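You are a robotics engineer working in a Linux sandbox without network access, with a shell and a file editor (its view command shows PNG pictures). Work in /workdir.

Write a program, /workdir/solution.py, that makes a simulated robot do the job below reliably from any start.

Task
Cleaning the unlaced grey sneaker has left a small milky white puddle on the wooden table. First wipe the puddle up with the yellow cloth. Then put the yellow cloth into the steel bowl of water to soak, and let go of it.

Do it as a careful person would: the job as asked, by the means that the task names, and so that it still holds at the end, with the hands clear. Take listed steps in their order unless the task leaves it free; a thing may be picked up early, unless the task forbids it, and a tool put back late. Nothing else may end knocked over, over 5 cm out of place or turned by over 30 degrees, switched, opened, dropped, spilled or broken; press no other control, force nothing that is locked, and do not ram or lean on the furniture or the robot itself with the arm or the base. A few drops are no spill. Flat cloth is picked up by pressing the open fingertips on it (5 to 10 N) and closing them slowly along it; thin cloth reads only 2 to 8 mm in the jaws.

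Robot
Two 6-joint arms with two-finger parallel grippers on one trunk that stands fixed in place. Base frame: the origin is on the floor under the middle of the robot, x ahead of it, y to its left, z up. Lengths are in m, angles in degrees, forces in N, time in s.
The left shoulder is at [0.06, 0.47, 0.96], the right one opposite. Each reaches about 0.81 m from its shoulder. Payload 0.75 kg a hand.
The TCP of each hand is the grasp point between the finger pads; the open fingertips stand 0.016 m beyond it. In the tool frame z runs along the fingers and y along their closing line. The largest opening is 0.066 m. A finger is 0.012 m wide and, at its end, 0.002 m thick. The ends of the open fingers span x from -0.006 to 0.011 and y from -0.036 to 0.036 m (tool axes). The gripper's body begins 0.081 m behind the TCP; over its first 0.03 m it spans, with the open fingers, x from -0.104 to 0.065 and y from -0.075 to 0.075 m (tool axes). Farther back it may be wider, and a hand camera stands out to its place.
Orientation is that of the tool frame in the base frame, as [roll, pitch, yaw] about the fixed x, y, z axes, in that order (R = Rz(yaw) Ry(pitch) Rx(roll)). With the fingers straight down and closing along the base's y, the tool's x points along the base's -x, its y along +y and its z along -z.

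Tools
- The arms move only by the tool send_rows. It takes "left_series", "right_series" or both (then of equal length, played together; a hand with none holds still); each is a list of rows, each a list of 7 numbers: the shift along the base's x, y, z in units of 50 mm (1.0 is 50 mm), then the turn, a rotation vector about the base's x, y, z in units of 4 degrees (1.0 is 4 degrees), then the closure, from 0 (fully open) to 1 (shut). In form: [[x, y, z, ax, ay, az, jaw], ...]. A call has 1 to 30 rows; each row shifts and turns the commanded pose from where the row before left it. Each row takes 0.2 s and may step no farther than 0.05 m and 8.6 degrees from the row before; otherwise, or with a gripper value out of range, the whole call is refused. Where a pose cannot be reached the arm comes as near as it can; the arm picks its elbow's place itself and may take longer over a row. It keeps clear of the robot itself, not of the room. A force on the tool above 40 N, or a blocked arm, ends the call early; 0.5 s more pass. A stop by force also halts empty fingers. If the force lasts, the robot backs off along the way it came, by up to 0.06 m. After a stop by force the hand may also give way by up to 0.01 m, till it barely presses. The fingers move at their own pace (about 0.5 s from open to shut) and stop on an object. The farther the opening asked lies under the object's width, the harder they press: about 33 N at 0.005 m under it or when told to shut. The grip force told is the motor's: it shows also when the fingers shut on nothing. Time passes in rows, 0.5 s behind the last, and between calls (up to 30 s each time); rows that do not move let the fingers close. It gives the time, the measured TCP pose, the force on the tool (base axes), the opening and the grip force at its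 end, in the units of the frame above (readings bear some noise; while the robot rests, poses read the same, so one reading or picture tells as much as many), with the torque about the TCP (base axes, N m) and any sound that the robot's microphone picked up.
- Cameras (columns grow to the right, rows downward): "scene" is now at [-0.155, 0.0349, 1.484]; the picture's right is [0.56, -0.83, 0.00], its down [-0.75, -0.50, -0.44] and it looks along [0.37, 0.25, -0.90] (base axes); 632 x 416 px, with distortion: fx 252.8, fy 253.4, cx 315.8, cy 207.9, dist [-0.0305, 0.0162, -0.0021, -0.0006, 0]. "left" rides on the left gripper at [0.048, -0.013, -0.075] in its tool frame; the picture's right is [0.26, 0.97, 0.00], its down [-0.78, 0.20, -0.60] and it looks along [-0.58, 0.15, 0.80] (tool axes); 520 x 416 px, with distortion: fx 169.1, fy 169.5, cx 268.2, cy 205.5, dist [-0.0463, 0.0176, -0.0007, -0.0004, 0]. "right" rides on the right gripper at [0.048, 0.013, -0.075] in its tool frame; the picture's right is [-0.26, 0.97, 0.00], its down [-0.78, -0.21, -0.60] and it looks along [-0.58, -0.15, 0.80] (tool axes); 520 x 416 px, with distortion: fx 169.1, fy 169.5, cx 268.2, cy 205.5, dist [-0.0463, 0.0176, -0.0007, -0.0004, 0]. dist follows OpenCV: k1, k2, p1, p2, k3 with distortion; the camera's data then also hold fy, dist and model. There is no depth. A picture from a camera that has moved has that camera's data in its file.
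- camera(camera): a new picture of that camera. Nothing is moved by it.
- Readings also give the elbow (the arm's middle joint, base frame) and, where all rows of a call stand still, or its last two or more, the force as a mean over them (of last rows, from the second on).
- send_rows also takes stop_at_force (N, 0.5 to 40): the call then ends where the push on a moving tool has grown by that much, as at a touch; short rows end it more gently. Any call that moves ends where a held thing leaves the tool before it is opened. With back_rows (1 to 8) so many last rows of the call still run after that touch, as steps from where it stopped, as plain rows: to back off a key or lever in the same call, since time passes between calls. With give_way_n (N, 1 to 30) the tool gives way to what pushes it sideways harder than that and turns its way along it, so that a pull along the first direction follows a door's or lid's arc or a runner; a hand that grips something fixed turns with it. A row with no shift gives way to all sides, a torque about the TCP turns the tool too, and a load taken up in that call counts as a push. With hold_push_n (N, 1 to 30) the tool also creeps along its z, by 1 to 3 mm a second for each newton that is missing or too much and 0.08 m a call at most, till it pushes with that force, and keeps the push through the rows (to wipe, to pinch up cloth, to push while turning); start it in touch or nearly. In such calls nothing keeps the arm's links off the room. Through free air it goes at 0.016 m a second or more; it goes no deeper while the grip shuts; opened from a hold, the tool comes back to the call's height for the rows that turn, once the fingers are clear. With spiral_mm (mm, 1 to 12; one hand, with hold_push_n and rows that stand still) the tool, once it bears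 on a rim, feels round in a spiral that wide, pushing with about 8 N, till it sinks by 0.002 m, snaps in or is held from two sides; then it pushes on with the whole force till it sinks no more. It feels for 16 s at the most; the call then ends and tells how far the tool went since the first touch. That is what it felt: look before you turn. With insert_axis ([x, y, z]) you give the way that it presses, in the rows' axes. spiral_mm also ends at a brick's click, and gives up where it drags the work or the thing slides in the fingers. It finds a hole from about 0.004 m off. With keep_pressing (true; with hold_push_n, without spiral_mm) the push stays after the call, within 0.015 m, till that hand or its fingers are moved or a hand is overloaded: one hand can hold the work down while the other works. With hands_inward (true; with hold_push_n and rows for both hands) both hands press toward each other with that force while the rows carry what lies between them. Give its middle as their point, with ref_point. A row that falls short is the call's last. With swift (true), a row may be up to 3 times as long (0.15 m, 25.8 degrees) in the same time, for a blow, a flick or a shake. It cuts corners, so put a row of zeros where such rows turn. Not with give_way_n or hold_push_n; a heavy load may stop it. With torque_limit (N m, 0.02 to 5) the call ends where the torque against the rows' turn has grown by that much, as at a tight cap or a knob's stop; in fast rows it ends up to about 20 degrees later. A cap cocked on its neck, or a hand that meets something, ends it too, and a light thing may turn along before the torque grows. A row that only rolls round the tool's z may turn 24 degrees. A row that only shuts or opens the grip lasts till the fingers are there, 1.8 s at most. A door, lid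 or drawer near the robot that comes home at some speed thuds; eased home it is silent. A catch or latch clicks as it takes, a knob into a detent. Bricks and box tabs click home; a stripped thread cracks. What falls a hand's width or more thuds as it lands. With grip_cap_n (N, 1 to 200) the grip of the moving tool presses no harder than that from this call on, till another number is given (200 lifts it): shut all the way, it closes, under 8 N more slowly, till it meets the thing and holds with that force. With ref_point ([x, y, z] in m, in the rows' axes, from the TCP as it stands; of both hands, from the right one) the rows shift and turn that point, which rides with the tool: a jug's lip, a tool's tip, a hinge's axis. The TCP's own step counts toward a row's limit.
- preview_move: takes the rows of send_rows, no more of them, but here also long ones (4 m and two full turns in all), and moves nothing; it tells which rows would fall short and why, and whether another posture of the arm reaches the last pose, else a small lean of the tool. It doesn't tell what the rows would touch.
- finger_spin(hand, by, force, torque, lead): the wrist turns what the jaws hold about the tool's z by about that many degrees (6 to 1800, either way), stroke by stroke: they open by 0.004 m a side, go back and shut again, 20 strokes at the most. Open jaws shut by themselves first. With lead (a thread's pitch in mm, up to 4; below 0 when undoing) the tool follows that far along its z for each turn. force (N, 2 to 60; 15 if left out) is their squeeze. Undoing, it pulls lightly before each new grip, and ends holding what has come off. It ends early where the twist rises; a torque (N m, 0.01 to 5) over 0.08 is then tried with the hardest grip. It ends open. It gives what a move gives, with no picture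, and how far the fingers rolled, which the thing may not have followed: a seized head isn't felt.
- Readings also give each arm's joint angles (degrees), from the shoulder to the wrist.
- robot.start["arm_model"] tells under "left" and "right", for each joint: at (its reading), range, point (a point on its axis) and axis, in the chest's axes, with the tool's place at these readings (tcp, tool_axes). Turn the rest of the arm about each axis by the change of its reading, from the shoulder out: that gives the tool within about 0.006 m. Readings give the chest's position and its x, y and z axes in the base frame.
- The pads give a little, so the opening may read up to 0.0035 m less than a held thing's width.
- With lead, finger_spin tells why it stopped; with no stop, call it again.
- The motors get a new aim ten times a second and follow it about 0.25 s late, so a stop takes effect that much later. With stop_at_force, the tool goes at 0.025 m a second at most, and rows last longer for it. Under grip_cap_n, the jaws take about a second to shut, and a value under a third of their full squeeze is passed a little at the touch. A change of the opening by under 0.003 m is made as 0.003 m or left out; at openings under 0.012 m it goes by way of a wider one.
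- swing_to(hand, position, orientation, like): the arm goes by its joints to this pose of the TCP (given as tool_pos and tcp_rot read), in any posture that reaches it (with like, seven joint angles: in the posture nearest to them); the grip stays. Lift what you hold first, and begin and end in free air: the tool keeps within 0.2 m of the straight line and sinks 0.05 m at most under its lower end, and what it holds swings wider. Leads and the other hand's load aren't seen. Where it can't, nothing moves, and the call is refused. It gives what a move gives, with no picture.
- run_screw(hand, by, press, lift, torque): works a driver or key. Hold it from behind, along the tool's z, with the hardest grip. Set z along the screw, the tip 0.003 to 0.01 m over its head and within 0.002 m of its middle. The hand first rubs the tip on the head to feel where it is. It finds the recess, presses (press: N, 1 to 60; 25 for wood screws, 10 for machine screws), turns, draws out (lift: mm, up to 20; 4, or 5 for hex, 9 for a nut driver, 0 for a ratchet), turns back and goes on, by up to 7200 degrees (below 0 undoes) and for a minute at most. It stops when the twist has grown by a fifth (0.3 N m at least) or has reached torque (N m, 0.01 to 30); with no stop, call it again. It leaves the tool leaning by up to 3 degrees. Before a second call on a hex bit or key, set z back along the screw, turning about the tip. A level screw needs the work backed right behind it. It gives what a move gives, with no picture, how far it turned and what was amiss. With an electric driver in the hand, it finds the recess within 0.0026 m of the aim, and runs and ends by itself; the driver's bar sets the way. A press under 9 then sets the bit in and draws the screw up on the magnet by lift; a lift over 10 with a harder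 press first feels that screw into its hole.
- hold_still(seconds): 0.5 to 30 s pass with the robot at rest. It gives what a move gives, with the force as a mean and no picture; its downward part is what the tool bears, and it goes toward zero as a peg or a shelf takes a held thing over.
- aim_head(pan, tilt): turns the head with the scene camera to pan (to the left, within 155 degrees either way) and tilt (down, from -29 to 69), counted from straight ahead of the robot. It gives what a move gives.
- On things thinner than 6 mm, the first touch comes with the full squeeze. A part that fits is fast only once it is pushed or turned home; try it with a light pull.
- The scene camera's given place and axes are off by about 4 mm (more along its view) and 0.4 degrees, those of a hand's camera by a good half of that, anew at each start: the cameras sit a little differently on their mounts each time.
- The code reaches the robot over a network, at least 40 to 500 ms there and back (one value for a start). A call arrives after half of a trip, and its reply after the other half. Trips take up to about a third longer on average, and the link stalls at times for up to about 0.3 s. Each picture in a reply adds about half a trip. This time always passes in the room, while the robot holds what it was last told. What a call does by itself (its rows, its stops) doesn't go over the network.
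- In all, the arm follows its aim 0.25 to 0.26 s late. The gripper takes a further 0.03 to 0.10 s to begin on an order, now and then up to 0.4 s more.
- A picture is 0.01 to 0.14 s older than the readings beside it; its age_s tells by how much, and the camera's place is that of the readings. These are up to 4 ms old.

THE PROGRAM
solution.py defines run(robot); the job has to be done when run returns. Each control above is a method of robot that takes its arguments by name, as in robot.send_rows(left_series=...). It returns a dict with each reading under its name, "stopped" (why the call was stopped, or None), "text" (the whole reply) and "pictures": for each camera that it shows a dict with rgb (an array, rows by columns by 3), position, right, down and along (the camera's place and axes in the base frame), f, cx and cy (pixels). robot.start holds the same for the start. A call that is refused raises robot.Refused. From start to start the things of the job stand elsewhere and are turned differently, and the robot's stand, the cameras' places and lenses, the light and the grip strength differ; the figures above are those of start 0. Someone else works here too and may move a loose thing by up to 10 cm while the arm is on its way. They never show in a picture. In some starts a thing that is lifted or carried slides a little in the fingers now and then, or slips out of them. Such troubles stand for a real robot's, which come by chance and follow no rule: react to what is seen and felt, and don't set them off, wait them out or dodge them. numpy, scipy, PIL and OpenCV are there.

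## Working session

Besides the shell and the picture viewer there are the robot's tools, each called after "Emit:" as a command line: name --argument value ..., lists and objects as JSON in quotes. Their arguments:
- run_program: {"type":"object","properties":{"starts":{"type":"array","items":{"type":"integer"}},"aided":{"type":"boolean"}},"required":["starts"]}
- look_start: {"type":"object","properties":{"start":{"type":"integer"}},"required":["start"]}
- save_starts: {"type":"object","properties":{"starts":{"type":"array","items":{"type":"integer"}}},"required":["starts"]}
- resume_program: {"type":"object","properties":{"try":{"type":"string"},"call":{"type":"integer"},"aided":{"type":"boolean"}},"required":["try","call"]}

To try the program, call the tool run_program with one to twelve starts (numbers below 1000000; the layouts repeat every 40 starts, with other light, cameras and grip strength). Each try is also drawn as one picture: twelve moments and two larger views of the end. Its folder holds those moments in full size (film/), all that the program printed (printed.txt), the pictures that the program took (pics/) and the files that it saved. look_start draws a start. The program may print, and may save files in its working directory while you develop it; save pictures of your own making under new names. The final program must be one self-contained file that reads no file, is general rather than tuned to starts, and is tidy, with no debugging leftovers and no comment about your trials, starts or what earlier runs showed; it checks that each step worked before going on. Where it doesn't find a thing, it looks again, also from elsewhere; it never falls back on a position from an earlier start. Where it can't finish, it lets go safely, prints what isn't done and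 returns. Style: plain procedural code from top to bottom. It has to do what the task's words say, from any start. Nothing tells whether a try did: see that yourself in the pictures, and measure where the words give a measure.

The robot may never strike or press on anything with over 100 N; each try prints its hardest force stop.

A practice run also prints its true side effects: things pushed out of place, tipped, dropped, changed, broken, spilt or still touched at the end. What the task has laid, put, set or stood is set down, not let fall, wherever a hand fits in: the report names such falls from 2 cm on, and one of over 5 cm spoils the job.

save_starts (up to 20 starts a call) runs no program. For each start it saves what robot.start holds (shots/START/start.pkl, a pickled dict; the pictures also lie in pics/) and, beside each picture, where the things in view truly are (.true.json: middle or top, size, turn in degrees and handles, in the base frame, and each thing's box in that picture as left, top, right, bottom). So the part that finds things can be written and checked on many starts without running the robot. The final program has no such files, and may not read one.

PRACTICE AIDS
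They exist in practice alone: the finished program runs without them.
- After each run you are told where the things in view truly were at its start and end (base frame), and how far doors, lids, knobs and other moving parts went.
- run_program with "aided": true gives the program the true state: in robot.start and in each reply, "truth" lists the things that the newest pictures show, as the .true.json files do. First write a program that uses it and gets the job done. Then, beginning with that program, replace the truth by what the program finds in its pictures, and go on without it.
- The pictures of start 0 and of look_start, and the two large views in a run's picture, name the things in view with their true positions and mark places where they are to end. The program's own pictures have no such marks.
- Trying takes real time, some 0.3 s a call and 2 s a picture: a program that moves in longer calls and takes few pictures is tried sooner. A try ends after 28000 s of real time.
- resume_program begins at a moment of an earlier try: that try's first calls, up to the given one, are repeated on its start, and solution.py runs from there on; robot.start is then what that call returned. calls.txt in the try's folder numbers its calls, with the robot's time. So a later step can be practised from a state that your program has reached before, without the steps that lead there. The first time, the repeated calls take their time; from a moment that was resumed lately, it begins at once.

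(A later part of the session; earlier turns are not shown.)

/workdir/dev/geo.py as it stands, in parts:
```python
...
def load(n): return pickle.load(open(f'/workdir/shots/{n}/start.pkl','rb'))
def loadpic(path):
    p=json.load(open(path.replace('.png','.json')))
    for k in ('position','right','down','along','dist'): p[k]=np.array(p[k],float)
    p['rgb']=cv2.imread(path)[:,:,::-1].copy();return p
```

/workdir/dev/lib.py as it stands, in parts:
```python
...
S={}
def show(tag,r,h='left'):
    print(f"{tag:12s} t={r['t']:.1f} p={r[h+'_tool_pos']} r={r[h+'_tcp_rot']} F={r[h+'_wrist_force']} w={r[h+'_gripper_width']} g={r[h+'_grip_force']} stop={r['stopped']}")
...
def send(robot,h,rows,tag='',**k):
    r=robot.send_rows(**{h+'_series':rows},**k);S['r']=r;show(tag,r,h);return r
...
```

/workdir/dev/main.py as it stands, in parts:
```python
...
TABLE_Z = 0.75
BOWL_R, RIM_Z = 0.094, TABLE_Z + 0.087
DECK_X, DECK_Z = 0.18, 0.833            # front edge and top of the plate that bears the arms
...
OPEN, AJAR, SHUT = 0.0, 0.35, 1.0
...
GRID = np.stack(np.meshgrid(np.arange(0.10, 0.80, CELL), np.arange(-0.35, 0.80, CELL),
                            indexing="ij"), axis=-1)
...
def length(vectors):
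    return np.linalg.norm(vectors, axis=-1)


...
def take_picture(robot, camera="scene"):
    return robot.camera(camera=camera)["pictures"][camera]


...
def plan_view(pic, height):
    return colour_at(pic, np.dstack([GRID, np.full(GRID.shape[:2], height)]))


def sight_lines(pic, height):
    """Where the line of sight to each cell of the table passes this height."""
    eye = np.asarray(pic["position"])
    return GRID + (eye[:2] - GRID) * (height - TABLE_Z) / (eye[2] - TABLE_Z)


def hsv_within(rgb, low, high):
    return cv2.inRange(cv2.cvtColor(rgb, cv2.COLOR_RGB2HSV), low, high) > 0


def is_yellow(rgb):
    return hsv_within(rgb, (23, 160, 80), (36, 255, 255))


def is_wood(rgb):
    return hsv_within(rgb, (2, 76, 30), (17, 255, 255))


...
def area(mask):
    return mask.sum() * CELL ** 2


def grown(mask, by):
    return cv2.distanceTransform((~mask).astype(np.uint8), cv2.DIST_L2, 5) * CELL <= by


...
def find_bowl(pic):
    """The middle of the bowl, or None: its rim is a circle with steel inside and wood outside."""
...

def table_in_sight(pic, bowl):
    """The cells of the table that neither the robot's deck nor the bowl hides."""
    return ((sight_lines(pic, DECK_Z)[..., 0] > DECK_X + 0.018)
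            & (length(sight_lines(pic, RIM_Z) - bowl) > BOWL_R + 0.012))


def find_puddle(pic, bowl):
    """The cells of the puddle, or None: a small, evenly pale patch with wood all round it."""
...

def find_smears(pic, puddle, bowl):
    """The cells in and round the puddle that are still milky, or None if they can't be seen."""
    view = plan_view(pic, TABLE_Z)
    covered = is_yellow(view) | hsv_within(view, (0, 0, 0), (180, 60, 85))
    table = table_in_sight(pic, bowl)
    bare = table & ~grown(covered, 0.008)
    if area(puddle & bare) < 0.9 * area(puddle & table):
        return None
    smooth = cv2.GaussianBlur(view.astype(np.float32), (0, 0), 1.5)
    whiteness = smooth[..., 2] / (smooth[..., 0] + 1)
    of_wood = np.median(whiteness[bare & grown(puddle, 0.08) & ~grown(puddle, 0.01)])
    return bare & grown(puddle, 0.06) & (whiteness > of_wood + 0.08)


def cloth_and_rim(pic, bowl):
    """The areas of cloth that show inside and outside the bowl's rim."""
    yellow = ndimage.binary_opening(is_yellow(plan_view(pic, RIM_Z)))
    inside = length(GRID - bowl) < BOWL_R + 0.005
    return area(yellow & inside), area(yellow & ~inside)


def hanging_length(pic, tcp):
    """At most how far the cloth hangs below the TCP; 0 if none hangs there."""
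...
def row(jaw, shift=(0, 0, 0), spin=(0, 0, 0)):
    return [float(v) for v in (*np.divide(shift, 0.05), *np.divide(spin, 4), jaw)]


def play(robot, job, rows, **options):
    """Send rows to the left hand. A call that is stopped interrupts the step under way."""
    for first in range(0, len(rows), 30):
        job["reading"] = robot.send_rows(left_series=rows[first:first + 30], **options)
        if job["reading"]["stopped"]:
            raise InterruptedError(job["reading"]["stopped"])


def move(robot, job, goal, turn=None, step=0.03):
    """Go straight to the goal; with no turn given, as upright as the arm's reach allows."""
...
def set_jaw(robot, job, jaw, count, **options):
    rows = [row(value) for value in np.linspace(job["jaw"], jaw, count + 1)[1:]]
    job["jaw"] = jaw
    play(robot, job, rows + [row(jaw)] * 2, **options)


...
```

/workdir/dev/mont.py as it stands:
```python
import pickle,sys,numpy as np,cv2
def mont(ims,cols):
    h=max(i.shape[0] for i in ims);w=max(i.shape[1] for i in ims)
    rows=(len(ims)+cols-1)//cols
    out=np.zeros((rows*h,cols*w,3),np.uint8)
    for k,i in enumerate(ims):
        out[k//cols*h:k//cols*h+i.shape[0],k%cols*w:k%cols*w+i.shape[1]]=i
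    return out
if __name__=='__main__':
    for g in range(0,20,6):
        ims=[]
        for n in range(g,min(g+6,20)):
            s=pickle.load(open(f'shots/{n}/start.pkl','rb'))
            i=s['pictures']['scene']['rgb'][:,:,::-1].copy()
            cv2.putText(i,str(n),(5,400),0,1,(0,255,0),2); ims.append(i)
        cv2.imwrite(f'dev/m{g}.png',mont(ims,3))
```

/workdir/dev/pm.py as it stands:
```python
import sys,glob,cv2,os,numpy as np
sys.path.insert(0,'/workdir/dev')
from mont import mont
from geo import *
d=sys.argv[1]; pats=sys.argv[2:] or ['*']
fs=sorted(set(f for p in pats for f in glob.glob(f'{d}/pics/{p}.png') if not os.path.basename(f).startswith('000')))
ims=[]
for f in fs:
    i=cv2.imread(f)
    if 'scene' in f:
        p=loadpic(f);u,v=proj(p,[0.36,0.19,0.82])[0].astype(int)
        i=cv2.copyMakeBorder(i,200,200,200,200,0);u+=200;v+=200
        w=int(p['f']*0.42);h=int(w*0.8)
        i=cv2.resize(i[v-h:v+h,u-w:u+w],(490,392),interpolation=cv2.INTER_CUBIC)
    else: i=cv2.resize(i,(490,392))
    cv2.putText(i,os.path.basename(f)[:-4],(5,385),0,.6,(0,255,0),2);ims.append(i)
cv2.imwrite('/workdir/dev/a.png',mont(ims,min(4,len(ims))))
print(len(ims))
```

Emit:
resume_program --try "010_start10" --call 10 --aided true

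```text
start 10: the program ran to its end; ended at 24 s after 3 calls; force stops 0; side effects: yellow cloth is still touched; picture: runs/015_start10/film.png
truly, at the start (base frame, m): microfibre cloth middle [0.352, 0.082, 0.768], its own corners [[0.213, 0.048, 0.753], [0.313, 0.041, 0.778], [0.458, 0.132, 0.764], [0.329, 0.154, 0.752]], 45% lying open; steel bowl middle [0.369, 0.371, 0.793], turned 135.0 degrees; shoe stacker middle [0.626, 0.139, 0.824], turned -46.0 degrees; horsehair brush middle [0.508, 0.48, 0.771], turned 1.0 degrees; laced sneaker middle [0.619, 0.134, 0.805], turned 51.0 degrees; unlaced sneaker middle [0.374, 0.63, 0.814], turned 45.0 degrees
truly, at the end (base frame, m): microfibre cloth middle [0.334, 0.082, 0.813], its own corners [[0.277, 0.099, 0.752], [0.305, 0.087, 0.81], [0.441, 0.068, 0.752], [0.256, 0.127, 0.774]], 28% lying open; steel bowl middle [0.369, 0.371, 0.793], turned 135.0 degrees; shoe stacker middle [0.626, 0.139, 0.824], turned -46.0 degrees; laced sneaker middle [0.619, 0.134, 0.805], turned 51.0 degrees; microfibre cloth middle [0.578, 0.299, 0.762], its own corners [[0.567, 0.213, 0.757], [0.542, 0.352, 0.768], [0.644, 0.398, 0.752], [0.498, 0.345, 0.768]], 44% lying open; tin lid middle [0.718, -0.039, 0.767], turned -35.0 degrees; polish tin middle [0.718, -0.039, 0.759], turned -35.0 degrees; horsehair brush middle [0.508, 0.48, 0.771], turned 1.0 degrees; foam polishing pad middle [0.771, 0.043, 0.764]
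start        t=20.8 p=[0.3428, 0.0779, 0.7681] r=[-179.7, 0.8, 126.0] F=[0.0, -2.1, 10.0] w=0.0064 g=14.9 stop=None
lift         t=22.0 p=[0.3359, 0.0877, 0.7876] r=[-179.8, -2.6, 125.9] F=[-1.3, 1.9, -8.5] w=0.0062 g=13.9 stop=None
cap25        t=23.1 p=[0.3362, 0.0876, 0.7883] r=[-179.8, -2.6, 125.9] F=[-0.1, 1.6, -8.1] w=0.0056 g=30.5 stop=None
lift         t=24.4 p=[0.3383, 0.0842, 0.8614] r=[-179.8, -2.5, 125.8] F=[-1.0, 1.7, -8.0] w=0.0056 g=30.1 stop=None
```

```bash
cd /workdir && cat dev/lib.py > solution.py; cat >> solution.py <<'E'
def run(robot):
    S['r']=robot.start; show('start',S['r'])
    Z=[0]*6
    send(robot,'left',[[0,0,.3,0,0,0,1]]*3,'lift')
    send(robot,'left',[Z+[.99]]*2,'.99')
    send(robot,'left',[Z+[1]]*2,'1')
    send(robot,'left',[Z+[1]]*2,'cap30',grip_cap_n=30)
    send(robot,'left',[Z+[.98]]*2,'.98')
    send(robot,'left',[Z+[1]]*2,'1')
    send(robot,'left',[Z+[1]]*2,'cap20',grip_cap_n=20)
    send(robot,'left',[Z+[.97]]*2,'.97')
    send(robot,'left',[Z+[1]]*2,'1')
    send(robot,'left',[[0,0,.5,0,0,0,1]]*3,'lift',grip_cap_n=200)
E
```

```text
(no output)
```

Emit:
resume_program --try "010_start6" --call 9 --aided true

```text
start 6: the program ran to its end; ended at 41 s after 10 calls; force stops 0; side effects: yellow cloth is still touched; picture: runs/016_start6/film.png
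truly, at the start (base frame, m): microfibre cloth middle [0.352, 0.082, 0.768], its own corners [[0.213, 0.048, 0.753], [0.313, 0.041, 0.778], [0.458, 0.132, 0.764], [0.329, 0.154, 0.752]], 45% lying open; steel bowl middle [0.339, 0.357, 0.793], turned 137.0 degrees; horsehair brush middle [0.508, 0.479, 0.771], turned 1.0 degrees; unlaced sneaker middle [0.375, 0.63, 0.814], turned 45.0 degrees; microfibre cloth middle [0.578, 0.299, 0.762], its own corners [[0.567, 0.213, 0.757], [0.542, 0.352, 0.768], [0.644, 0.398, 0.752], [0.498, 0.345, 0.768]], 44% lying open
truly, at the end (base frame, m): microfibre cloth middle [0.351, 0.088, 0.811], its own corners [[0.266, 0.091, 0.754], [0.312, 0.056, 0.816], [0.429, 0.102, 0.752], [0.305, 0.147, 0.759]], 27% lying open; steel bowl middle [0.339, 0.357, 0.793], turned 137.0 degrees; shoe stacker middle [0.626, 0.139, 0.824], turned -47.0 degrees; laced sneaker middle [0.619, 0.133, 0.805], turned 51.0 degrees; microfibre cloth middle [0.578, 0.299, 0.762], its own corners [[0.567, 0.213, 0.757], [0.542, 0.352, 0.768], [0.644, 0.398, 0.752], [0.498, 0.345, 0.768]], 44% lying open; tin lid middle [0.718, -0.039, 0.767], turned -35.0 degrees; polish tin middle [0.718, -0.039, 0.759], turned -35.0 degrees; horsehair brush middle [0.508, 0.479, 0.771], turned 1.0 degrees; foam polishing pad middle [0.771, 0.042, 0.764]
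start        t=19.1 p=[0.3499, 0.0795, 0.769] r=[-179.9, 0.7, 126.2] F=[-0.4, -1.7, 11.6] w=0.0067 g=11.5 stop=None
lift         t=20.4 p=[0.3435, 0.0893, 0.7847] r=[-179.8, -2.6, 126.3] F=[-1.5, 1.9, -9.2] w=0.0063 g=11.8 stop=None
.99          t=26.4 p=[0.3449, 0.0882, 0.7883] r=[-179.9, -2.4, 126.2] F=[-1.6, 2.7, -7.3] w=0.0063 g=11.6 stop=None
1            t=32.4 p=[0.3463, 0.087, 0.7906] r=[180.0, -2.1, 126.2] F=[0.9, -0.2, -7.0] w=0.0063 g=11.8 stop=None
cap30        t=33.5 p=[0.3464, 0.0869, 0.791] r=[180.0, -2.1, 126.2] F=[0.5, -0.1, -6.2] w=0.0063 g=11.6 stop=None
.98          t=34.7 p=[0.347, 0.0865, 0.7912] r=[179.9, -1.9, 126.2] F=[8.6, -11.2, -4.3] w=0.0063 g=15.1 stop=None
1            t=35.8 p=[0.3468, 0.0863, 0.7914] r=[-179.9, -1.9, 126.3] F=[4.9, -7.1, -4.0] w=0.0056 g=25.6 stop=None
cap20        t=37.0 p=[0.3469, 0.0863, 0.7917] r=[-179.9, -1.8, 126.3] F=[4.9, -5.8, -4.7] w=0.0056 g=26.2 stop=None
.97          t=38.1 p=[0.3471, 0.0873, 0.792] r=[179.9, -2.0, 126.3] F=[-2.4, 2.5, -5.2] w=0.0059 g=16.6 stop=None
1            t=39.3 p=[0.3472, 0.087, 0.7924] r=[179.9, -2.0, 126.3] F=[-0.9, 1.6, -5.1] w=0.0059 g=17.0 stop=None
lift         t=40.7 p=[0.3456, 0.0868, 0.8623] r=[180.0, -2.7, 126.3] F=[-0.2, 1.0, -8.6] w=0.0056 g=25.5 stop=None
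```

```bash
cd /workdir && for d in runs/010_start*; do echo $d $(grep "cloth_and_rim" $d/printed.txt | tr -s ' ' | tr '\n' ' ') $(grep "fit_gripper" $d/printed.txt | sed -n 2p); done
cat > dev/t3.py <<'E'
import sys,glob
sys.path.insert(0,'/workdir/dev')
from geo import load,loadpic
from main import *
for n in range(20):
    p=load(n)['pictures']['scene']
    v=plan_view(p,TABLE_Z); h=cv2.cvtColor(v,cv2.COLOR_RGB2HSV)
    x=sight_lines(p,DECK_Z)[...,0]; band=(GRID[...,1]>0.1)&(GRID[...,1]<0.3)
    deck=band&(x<DECK_X-0.012)&(x>DECK_X-0.03); wood=band&(x>DECK_X+0.012)&(x<DECK_X+0.1)&is_wood(v)
    edge=np.median([x[:,j][is_wood(v)[:,j]].min() for j in range(200,250)])
    print(n,'deck',np.percentile(h[deck],[50,99],axis=0)[:,1:].ravel(),'wood',np.percentile(h[wood],[2,50],axis=0)[:,1:].ravel(),round(edge,3))
E
python dev/t3.py
```

```text
runs/010_start10 cloth_and_rim -> [0.0082, 0.0] cloth_and_rim -> [0.0095, 0.0] fit_gripper -> (2, [0.17, -0.42, 0.89], [0.247, 0.187, 0.764], [0.303, 0.263, 0.764])
runs/010_start11 cloth_and_rim -> [0.0152, 0.0] cloth_and_rim -> [0.0127, 0.0] fit_gripper -> (30, [0.0, -0.0, 1.0], [0.284, 0.126, 0.766], [0.372, 0.214, 0.766])
runs/010_start12 cloth_and_rim -> [0.0064, 0.0] cloth_and_rim -> [0.0109, 0.0] fit_gripper -> (30, [0.0, -0.0, 1.0], [0.268, 0.114, 0.766], [0.352, 0.198, 0.766])
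runs/010_start14 cloth_and_rim -> [0.0147, 0.0] cloth_and_rim -> [0.0105, 0.0] fit_gripper -> (30, [0.0, -0.0, 1.0], [0.252, 0.146, 0.766], [0.32, 0.23, 0.766])
runs/010_start2 cloth_and_rim -> [0.011, 0.0] cloth_and_rim -> [0.0102, 0.0] fit_gripper -> (30, [0.0, -0.0, 1.0], [0.252, 0.146, 0.766], [0.328, 0.234, 0.766])
runs/010_start3 cloth_and_rim -> [0.0144, 0.0] cloth_and_rim -> [0.0133, 0.0] fit_gripper -> (30, [0.17, -0.21, 0.96], [0.239, 0.191, 0.765], [0.295, 0.263, 0.765])
runs/010_start4 cloth_and_rim -> [0.012, 0.0] cloth_and_rim -> [0.0113, 0.0] fit_gripper -> (2, [0.17, -0.42, 0.89], [0.247, 0.183, 0.764], [0.303, 0.251, 0.764])
runs/010_start5 cloth_and_rim -> [0.0072, 0.0] cloth_and_rim -> [0.0086, 0.0] fit_gripper -> (30, [0.0, -0.0, 1.0], [0.252, 0.15, 0.766], [0.324, 0.238, 0.766])
runs/010_start6 cloth_and_rim -> [0.0147, 0.0] cloth_and_rim -> [0.0121, 0.0] fit_gripper -> (29, [0.17, -0.42, 0.89], [0.247, 0.183, 0.764], [0.295, 0.247, 0.764])
runs/010_start7 cloth_and_rim -> [0.0139, 0.0] cloth_and_rim -> [0.0108, 0.0] fit_gripper -> (30, [0.0, -0.0, 1.0], [0.252, 0.158, 0.766], [0.336, 0.246, 0.766])
runs/010_start8 cloth_and_rim -> [0.0091, 0.0] cloth_and_rim -> [0.0103, 0.0] fit_gripper -> (29, [0.17, -0.42, 0.89], [0.247, 0.183, 0.764], [0.299, 0.251, 0.764])
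runs/010_start9 cloth_and_rim -> [0.0135, 0.0] cloth_and_rim -> [0.0123, 0.0] fit_gripper -> (30, [0.0, -0.0, 1.0], [0.252, 0.154, 0.766], [0.336, 0.242, 0.766])
0 deck [18. 57. 40. 61.] wood [ 94.  95. 145. 127.] 0.171
1 deck [22. 60. 30. 63.] wood [ 91.  90. 130. 119.] 0.181
2 deck [28. 64. 36. 67.] wood [ 93. 108. 125. 125.] 0.177
3 deck [15. 49. 21. 52.] wood [103.  96. 147. 115.] 0.176
4 deck [19. 53. 29. 56.] wood [ 95.    54.84 133.   112.  ] 0.181
5 deck [25. 71. 29. 73.] wood [ 91.28 108.   125.   137.  ] 0.179
6 deck [22. 58. 31. 60.] wood [100.58  57.   130.   117.  ] 0.179
7 deck [14. 56. 19. 59.] wood [ 90.02 103.   136.   120.  ] 0.182
8 deck [24.   62.   33.01 67.  ] wood [ 95.  63. 128. 126.] 0.183
9 deck [12. 63. 16. 65.] wood [ 94. 120. 145. 138.] 0.184
10 deck [14. 69. 19. 72.] wood [ 98. 127. 144. 153.] 0.18
11 deck [12.   64.   19.   66.01] wood [111. 123. 142. 139.] 0.184
12 deck [17. 76. 76. 92.] wood [ 98.3 140.  142.  161. ] 0.169
13 deck [13. 61. 21. 65.] wood [100.  64. 136. 131.] 0.181
14 deck [11. 65. 16. 67.] wood [100. 103. 137. 139.] 0.176
15 deck [28. 63. 35. 65.] wood [ 93. 109. 126. 129.] 0.178
16 deck [21. 50. 34. 54.] wood [101.2  64.2 151.  114. ] 0.173
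17 deck [19.   67.   24.01 70.  ] wood [111. 127. 142. 145.] 0.178
18 deck [14.  70.5 22.  75. ] wood [107. 119. 143. 151.] 0.183
19 deck [ 8. 66. 15. 69.] wood [ 98.54  78.   142.   140.  ] 0.179
```

```bash
cd /workdir && cat > dev/t4.py <<'E'
import sys,glob,re
sys.path.insert(0,'/workdir/dev')
from geo import load,loadpic
from main import *
def excess(pic,puddle,bowl):
    view=plan_view(pic,TABLE_Z)
    near=grown(puddle,0.08)
    dark=0.7*np.median(view[near&is_wood(view),0])
    covered=is_yellow(view)|hsv_within(view,(0,0,0),(180,60,int(dark)))
    bare=(length(sight_lines(pic,RIM_Z)-bowl)>BOWL_R+0.012)&(sight_lines(pic,DECK_Z)[...,0]>DECK_X)&~grown(covered,0.008)
    sm=cv2.GaussianBlur(view.astype(np.float32),(0,0),1.5); w=sm[...,2]/(sm[...,0]+1)
    ow=np.median(w[bare&near&~grown(puddle,0.01)])
    m=bare&grown(puddle,0.06); e=np.where(m,w-ow,-1)
    return round(float(ow),2),np.sort(e[m])[[-1,-25]].round(3),GRID[np.unravel_index(e.argmax(),e.shape)].round(3),round(area(puddle&bare)/area(puddle),2)
for d in sorted(glob.glob('runs/010_*')+glob.glob('runs/007_*')):
    fs=sorted(glob.glob(d+'/pics/*scene.png'))[1:]
    cams=[l for l in open(d+'/printed.txt') if "'camera': 'scene'" in l]
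    p=loadpic(fs[0]); b=find_bowl(p); pu=find_puddle(p,b)
    for f,l in zip(fs,cams):
        if 'check_table' in l: print(f[5:],*excess(loadpic(f),pu,b))
E
python dev/t4.py
```

```text
007_start1/pics/028_scene.png 0.48 [0.08 0.06] [0.226 0.246] 1.0
007_start13/pics/029_scene.png 0.46 [0.08  0.073] [0.264 0.324] 0.91
007_start17/pics/029_scene.png 0.43 [0.057 0.055] [0.382 0.172] 1.0
010_start10/pics/029_scene.png 0.43 [0.075 0.06 ] [0.228 0.198] 0.91
010_start11/pics/029_scene.png 0.44 [0.061 0.052] [0.23 0.2 ] 1.0
010_start12/pics/030_scene.png 0.43 [0.056 0.052] [0.322 0.244] 1.0
010_start14/pics/029_scene.png 0.45 [0.08  0.059] [0.222 0.238] 1.0
010_start2/pics/030_scene.png 0.5 [0.075 0.059] [0.222 0.246] 1.0
010_start3/pics/029_scene.png 0.42 [0.107 0.082] [0.22  0.236] 0.94
010_start4/pics/029_scene.png 0.47 [0.088 0.067] [0.228 0.226] 0.92
010_start5/pics/027_scene.png 0.5 [0.213 0.15 ] [0.264 0.23 ] 1.0
010_start5/pics/042_scene.png 0.5 [0.065 0.058] [0.298 0.29 ] 1.0
010_start6/pics/029_scene.png 0.48 [0.074 0.068] [0.264 0.314] 0.9
010_start7/pics/029_scene.png 0.46 [0.08  0.063] [0.23  0.248] 1.0
010_start8/pics/027_scene.png 0.5 [0.079 0.074] [0.268 0.324] 0.89
010_start9/pics/029_scene.png 0.43 [0.089 0.069] [0.23 0.25] 1.0
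```

```bash
cd /workdir && cat > dev/t4.py <<'E'
import sys,glob,re
sys.path.insert(0,'/workdir/dev')
from geo import load,loadpic
from mont import mont
from main import *
def milk(pic,puddle,bowl):
    view=plan_view(pic,TABLE_Z)
    wood=view[grown(puddle,0.08)&is_wood(view)]
    covered=is_yellow(view)|hsv_within(view,(0,0,0),(180,60,int(0.7*np.median(wood[:,0]))))
    bare=(length(sight_lines(pic,RIM_Z)-bowl)>BOWL_R+0.012)&(sight_lines(pic,DECK_Z)[...,0]>DECK_X)&~grown(covered,0.010)
    sm=cv2.GaussianBlur(view.astype(np.float32),(0,0),1.5); w=sm[...,2]/(sm[...,0]+1)
    return w-np.median(wood[:,2]/wood[:,0]),bare
ims=[]
for d in sorted(glob.glob('runs/010_*')+glob.glob('runs/007_*')):
    fs=sorted(glob.glob(d+'/pics/*scene.png'))[1:]
    cams=[l for l in open(d+'/printed.txt') if "'camera': 'scene'" in l]
    p=loadpic(fs[0]); b=find_bowl(p); pu=find_puddle(p,b)
    m0,b0=milk(p,pu,b); gloss=np.where(b0&~grown(pu,0.012),np.clip(m0,0,None),0)
    for f,l in zip(fs,cams):
        if 'check_table' in l:
            m,ba=milk(loadpic(f),pu,b); reg=ba&grown(pu,0.05)
            e=np.where(reg,m-gloss,-1)
            print(f[5:16],np.sort(m[reg])[[-1,-25]].round(3),np.sort(e[reg])[[-1,-25]].round(3),GRID[np.unravel_index(e.argmax(),e.shape)].round(3),round(area(pu&ba)/area(pu),2), 'mean',m[pu&ba].mean().round(3))
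            i,j=np.argwhere(pu).mean(0).astype(int); c=lambda a:a[i-55:i+55,j-55:j+55][::-1,::-1]
            im=np.hstack([c(np.where(b0,m0,-1)),c(np.where(ba,m,-1))]); im=cv2.applyColorMap(np.clip((im+0.1)/0.3*255,0,255).astype(np.uint8),cv2.COLORMAP_TURBO)
            ims.append(cv2.resize(im,None,fx=1.6,fy=1.6))
cv2.imwrite('dev/a.png',mont(ims,4))
E
python dev/t4.py
```

```text
007_start1/ [0.061 0.045] [0.061 0.043] [0.226 0.24 ] 1.0 mean 0.011
007_start13 [0.068 0.056] [0.059 0.047] [0.228 0.21 ] 0.91 mean 0.018
007_start17 [0.05  0.047] [0.042 0.039] [0.334 0.168] 1.0 mean 0.012
010_start10 [0.065 0.05 ] [0.065 0.05 ] [0.228 0.198] 0.91 mean 0.014
010_start11 [0.049 0.043] [0.044 0.042] [0.332 0.19 ] 1.0 mean 0.014
010_start12 [0.049 0.044] [0.041 0.038] [0.328 0.122] 1.0 mean 0.011
010_start14 [0.069 0.046] [0.045 0.042] [0.3   0.154] 1.0 mean 0.015
010_start2/ [0.053 0.05 ] [0.051 0.044] [0.304 0.156] 1.0 mean 0.01
010_start3/ [0.075 0.061] [0.075 0.06 ] [0.22  0.146] 0.93 mean 0.016
010_start4/ [0.076 0.054] [0.076 0.049] [0.228 0.226] 0.91 mean 0.015
010_start5/ [0.203 0.14 ] [0.203 0.14 ] [0.264 0.23 ] 1.0 mean 0.02
010_start5/ [0.057 0.049] [0.041 0.035] [0.332 0.202] 1.0 mean -0.001
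010_start6/ [0.062 0.05 ] [0.053 0.046] [0.272 0.192] 0.89 mean 0.017
010_start7/ [0.071 0.048] [0.047 0.041] [0.308 0.166] 1.0 mean 0.013
010_start8/ [0.065 0.055] [0.045 0.04 ] [0.258 0.252] 0.89 mean 0.012
010_start9/ [0.081 0.054] [0.044 0.041] [0.31  0.162] 1.0 mean 0.011
```

View /workdir/dev/a.png

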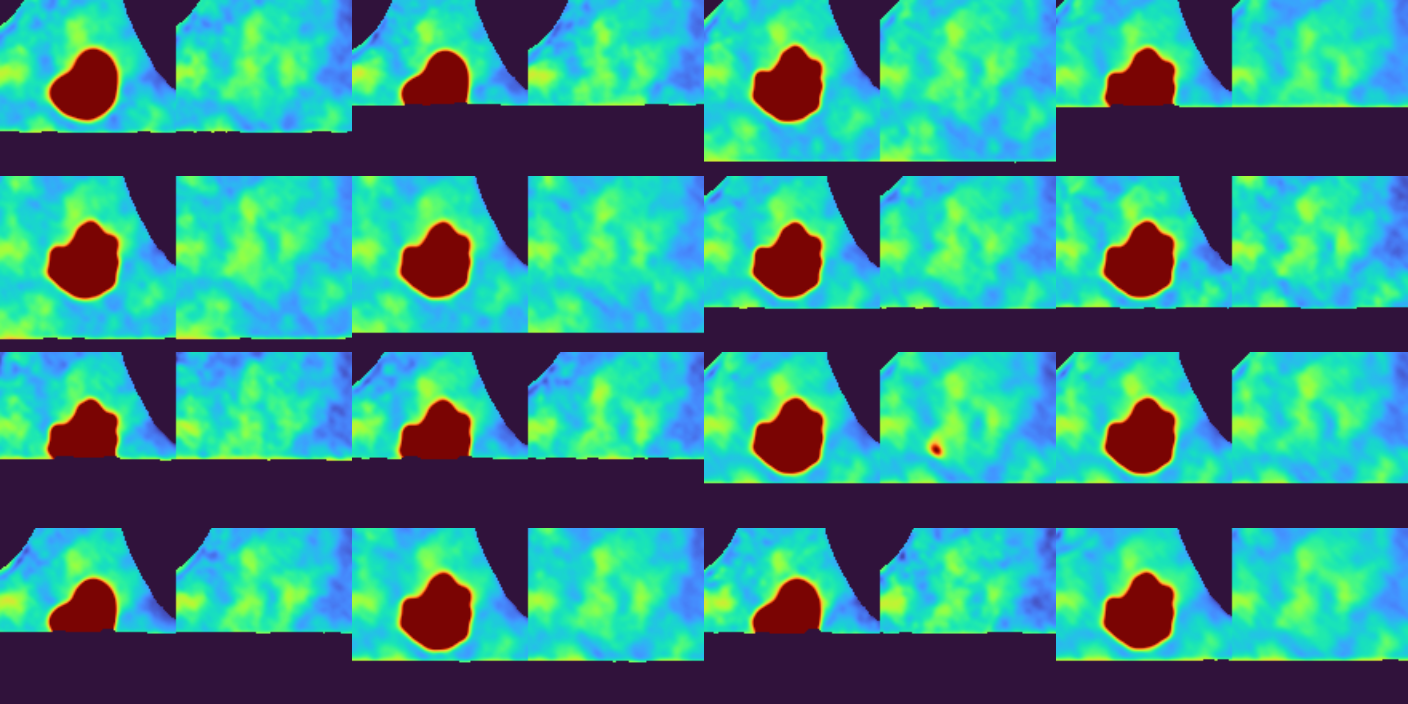

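```bash
cd /workdir && python - <<'E'
import re
s=open('dev/main.py').read()
def sub(a,b):
    global s
    assert s.count(a)==1,(s.count(a),a); s=s.replace(a,b)
def func(name,new):
    global s
    m=re.search(r'def %s\(.*?\n(?=\n\n(def |# ---))'%name,s,re.S); s=s[:m.start()]+new.lstrip('\n')+s[m.end():]
func('table_in_sight','''
def table_in_sight(pic, bowl, margin=0.018):
    """The cells of the table that neither the robot's deck nor the bowl hides."""
    return ((sight_lines(pic, DECK_Z)[..., 0] > DECK_X + margin)
            & (length(sight_lines(pic, RIM_Z) - bowl) > BOWL_R + 0.012))
''')
func('find_smears','''
def find_smears(pic, puddle, bowl):
    """The cells in and round the puddle that are still milky, or None if they can't be seen."""
    view = plan_view(pic, TABLE_Z)
    wood = view[grown(puddle, 0.08) & is_wood(view)]
    if not len(wood):
        return None
    robot_parts = hsv_within(view, (0, 0, 0), (180, 60, int(0.7 * np.median(wood[:, 0]))))
    bare = table_in_sight(pic, bowl, margin=0) & ~grown(robot_parts | is_yellow(view), 0.01)
    needed = puddle & table_in_sight(pic, bowl)
    if area(needed & bare) < 0.9 * area(needed):
        return None
    smooth = cv2.GaussianBlur(view.astype(np.float32), (0, 0), 1.5)
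    whiteness = smooth[..., 2] / (smooth[..., 0] + 1) - np.median(wood[:, 2] / wood[:, 0])
    return bare & grown(puddle, 0.05) & (whiteness > 0.1)
''')
func('cloth_and_rim','''
def cloth_and_rim(pic, bowl):
    """The area of cloth that shows inside the bowl, and that which hangs out over the rim."""
    yellow = ndimage.binary_opening(is_yellow(plan_view(pic, RIM_Z)))
    inside = length(GRID - bowl) < BOWL_R + 0.005
    joined = ndimage.binary_propagation(yellow & inside, mask=grown(yellow, 0.006))
    return area(yellow & inside), area(yellow & joined & ~inside)
''')
open('dev/main.py','w').write(s)
E
cat > dev/drop.py <<'E'

def run(robot):
    job={'reading':robot.start,'jaw':SHUT}
    bowl=np.array([0.403,0.341])
    move(robot,job,[*(bowl+OFF),1.05],step=0.02)
    set_jaw(robot,job,0.1,1); set_jaw(robot,job,SHUT,1)
    play(robot,job,[row(SHUT)]*4)
    p=take_picture(robot); b=find_bowl(p); print(b, b is not None and cloth_and_rim(p,b))
    move(robot,job,[*bowl,1.05])
    p=take_picture(robot,'left'); b=find_bowl(p); print(b, b is not None and cloth_and_rim(p,b))
E
(cat dev/main.py; echo "OFF=[0,-0.085]"; cat dev/drop.py) > solution.py
```

```text
(no output)
```

Emit:
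resume_program --try "010_start9" --call 24 --aided true

```text
start 9: the program ran to its end; ended at 68 s after 7 calls; force stops 0; side effects: none; picture: runs/017_start9/film.png
truly, at the start (base frame, m): microfibre cloth middle [0.388, 0.047, 0.768], its own corners [[0.248, 0.012, 0.753], [0.348, 0.005, 0.778], [0.493, 0.097, 0.764], [0.365, 0.119, 0.752]], 45% lying open; steel bowl middle [0.403, 0.341, 0.793], turned -46.0 degrees; horsehair brush middle [0.543, 0.444, 0.771], turned 1.0 degrees; unlaced sneaker middle [0.41, 0.594, 0.814], turned 45.0 degrees; bottle cap middle [0.686, 0.659, 0.931], turned -57.0 degrees; microfibre cloth middle [0.613, 0.264, 0.762], its own corners [[0.603, 0.178, 0.757], [0.578, 0.317, 0.768], [0.679, 0.362, 0.752], [0.534, 0.31, 0.768]], 44% lying open; shoe cleaner bottle middle [0.686, 0.659, 0.844], turned -57.0 degrees; shoe stacker middle [0.789, 0.426, 0.824], turned -44.0 degrees; wooden block brush middle [0.343, 0.757, 0.772], turned 43.0 degrees; shoelace middle [0.183, 0.656, 0.752]
truly, at the end (base frame, m): microfibre cloth middle [0.404, 0.248, 0.821], its own corners [[0.379, 0.27, 0.803], [0.441, 0.24, 0.861], [0.425, 0.251, 0.832], [0.31, 0.204, 0.753]], 21% lying open; steel bowl middle [0.403, 0.341, 0.793], turned -46.0 degrees; horsehair brush middle [0.543, 0.444, 0.771], turned 1.0 degrees; microfibre cloth middle [0.613, 0.264, 0.762], its own corners [[0.603, 0.178, 0.757], [0.578, 0.317, 0.768], [0.679, 0.362, 0.752], [0.534, 0.31, 0.768]], 44% lying open; unlaced sneaker middle [0.41, 0.594, 0.814], turned 45.0 degrees; shoe stacker middle [0.662, 0.104, 0.824], turned -47.0 degrees; bottle cap middle [0.686, 0.659, 0.931], turned -57.0 degrees; shoe stacker middle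 [0.789, 0.426, 0.824], turned -44.0 degrees; laced sneaker middle [0.654, 0.098, 0.805], turned 51.0 degrees
[0.41 0.35] (np.float64(0.006264), np.float64(0.010796))
[0.404 0.33 ] (np.float64(0.006352), np.float64(0.00492))
```

```bash
cd /workdir && (cat dev/main.py; echo "OFF=[-0.02,-0.11]"; cat dev/drop.py) > solution.py
```

```text
(no output)
```

Emit:
resume_program --try "010_start9" --call 24 --aided true

```text
start 9: the program ran to its end; ended at 68 s after 7 calls; force stops 0; side effects: none; picture: runs/018_start9/film.png
truly, at the start (base frame, m): microfibre cloth middle [0.388, 0.047, 0.768], its own corners [[0.248, 0.012, 0.753], [0.348, 0.005, 0.778], [0.493, 0.097, 0.764], [0.365, 0.119, 0.752]], 45% lying open; steel bowl middle [0.403, 0.341, 0.793], turned -46.0 degrees; horsehair brush middle [0.543, 0.444, 0.771], turned 1.0 degrees; unlaced sneaker middle [0.41, 0.594, 0.814], turned 45.0 degrees; bottle cap middle [0.686, 0.659, 0.931], turned -57.0 degrees; microfibre cloth middle [0.613, 0.264, 0.762], its own corners [[0.603, 0.178, 0.757], [0.578, 0.317, 0.768], [0.679, 0.362, 0.752], [0.534, 0.31, 0.768]], 44% lying open; shoe cleaner bottle middle [0.686, 0.659, 0.844], turned -57.0 degrees; shoe stacker middle [0.789, 0.426, 0.824], turned -44.0 degrees; wooden block brush middle [0.343, 0.757, 0.772], turned 43.0 degrees; shoelace middle [0.183, 0.656, 0.752]
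truly, at the end (base frame, m): microfibre cloth middle [0.402, 0.202, 0.765], its own corners [[0.368, 0.227, 0.752], [0.422, 0.173, 0.774], [0.42, 0.27, 0.763], [0.24, 0.177, 0.761]], 33% lying open; steel bowl middle [0.403, 0.341, 0.793], turned -47.0 degrees; horsehair brush middle [0.543, 0.444, 0.771], turned 1.0 degrees; microfibre cloth middle [0.613, 0.264, 0.762], its own corners [[0.603, 0.178, 0.757], [0.578, 0.317, 0.768], [0.679, 0.362, 0.752], [0.534, 0.31, 0.768]], 44% lying open; unlaced sneaker middle [0.41, 0.594, 0.814], turned 45.0 degrees; shoe stacker middle [0.662, 0.104, 0.824], turned -47.0 degrees; shoe stacker middle [0.789, 0.426, 0.824], turned -44.0 degrees; laced sneaker middle [0.654, 0.098, 0.805], turned 51.0 degrees; bottle cap middle [0.686, 0.659, 0.931], turned -57.0 degrees
[0.41 0.35] (np.float64(1.6e-05), np.float64(0.019275999999999998))
[0.404 0.33 ] (np.float64(0.00043999999999999996), np.float64(0.006872))
```

```bash
cd /workdir && (cat dev/main.py; echo "OFF=[0,-0.055]"; cat dev/drop.py) > solution.py
```

```text
(no output)
```

Emit:
resume_program --try "010_start9" --call 24 --aided true

```text
start 9: the program ran to its end; ended at 69 s after 7 calls; force stops 0; side effects: none; picture: runs/019_start9/film.png
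truly, at the start (base frame, m): microfibre cloth middle [0.388, 0.047, 0.768], its own corners [[0.248, 0.012, 0.753], [0.348, 0.005, 0.778], [0.493, 0.097, 0.764], [0.365, 0.119, 0.752]], 45% lying open; steel bowl middle [0.403, 0.341, 0.793], turned -46.0 degrees; horsehair brush middle [0.543, 0.444, 0.771], turned 1.0 degrees; unlaced sneaker middle [0.41, 0.594, 0.814], turned 45.0 degrees; bottle cap middle [0.686, 0.659, 0.931], turned -57.0 degrees; microfibre cloth middle [0.613, 0.264, 0.762], its own corners [[0.603, 0.178, 0.757], [0.578, 0.317, 0.768], [0.679, 0.362, 0.752], [0.534, 0.31, 0.768]], 44% lying open; shoe cleaner bottle middle [0.686, 0.659, 0.844], turned -57.0 degrees; shoe stacker middle [0.789, 0.426, 0.824], turned -44.0 degrees; wooden block brush middle [0.343, 0.757, 0.772], turned 43.0 degrees; shoelace middle [0.183, 0.656, 0.752]
truly, at the end (base frame, m): microfibre cloth middle [0.403, 0.298, 0.809], its own corners [[0.374, 0.304, 0.762], [0.463, 0.405, 0.851], [0.415, 0.295, 0.763], [0.306, 0.273, 0.757]], 27% lying open; steel bowl middle [0.403, 0.341, 0.793], turned -47.0 degrees; horsehair brush middle [0.543, 0.444, 0.771], turned 1.0 degrees; unlaced sneaker middle [0.41, 0.594, 0.814], turned 45.0 degrees; microfibre cloth middle [0.613, 0.264, 0.762], its own corners [[0.603, 0.178, 0.757], [0.578, 0.317, 0.768], [0.679, 0.362, 0.752], [0.534, 0.31, 0.768]], 44% lying open; shoe stacker middle [0.662, 0.104, 0.824], turned -47.0 degrees; bottle cap middle [0.686, 0.659, 0.931], turned -57.0 degrees; shoe stacker middle [0.789, 0.426, 0.824], turned -44.0 degrees; laced sneaker middle [0.654, 0.098, 0.805], turned 51.0 degrees
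[0.41 0.35] (np.float64(0.017808), np.float64(0.00682))
[0.404 0.332] (np.float64(0.014771999999999999), np.float64(0.001772))
```

```bash
cd /workdir && for n in 017 018 019; do python dev/pm.py runs/${n}_start9; cp dev/a.png dev/a$n.png; done; python - <<'E'
import cv2,numpy as np
ims=[cv2.imread(f'/workdir/dev/a{n}.png') for n in ('017','018','019')]
print([i.shape for i in ims])
cv2.imwrite('/workdir/dev/a.png',np.vstack([i[-392:,:980] for i in ims]))
E
```

```text
2
2
2
[(392, 980, 3), (392, 980, 3), (392, 980, 3)]
```

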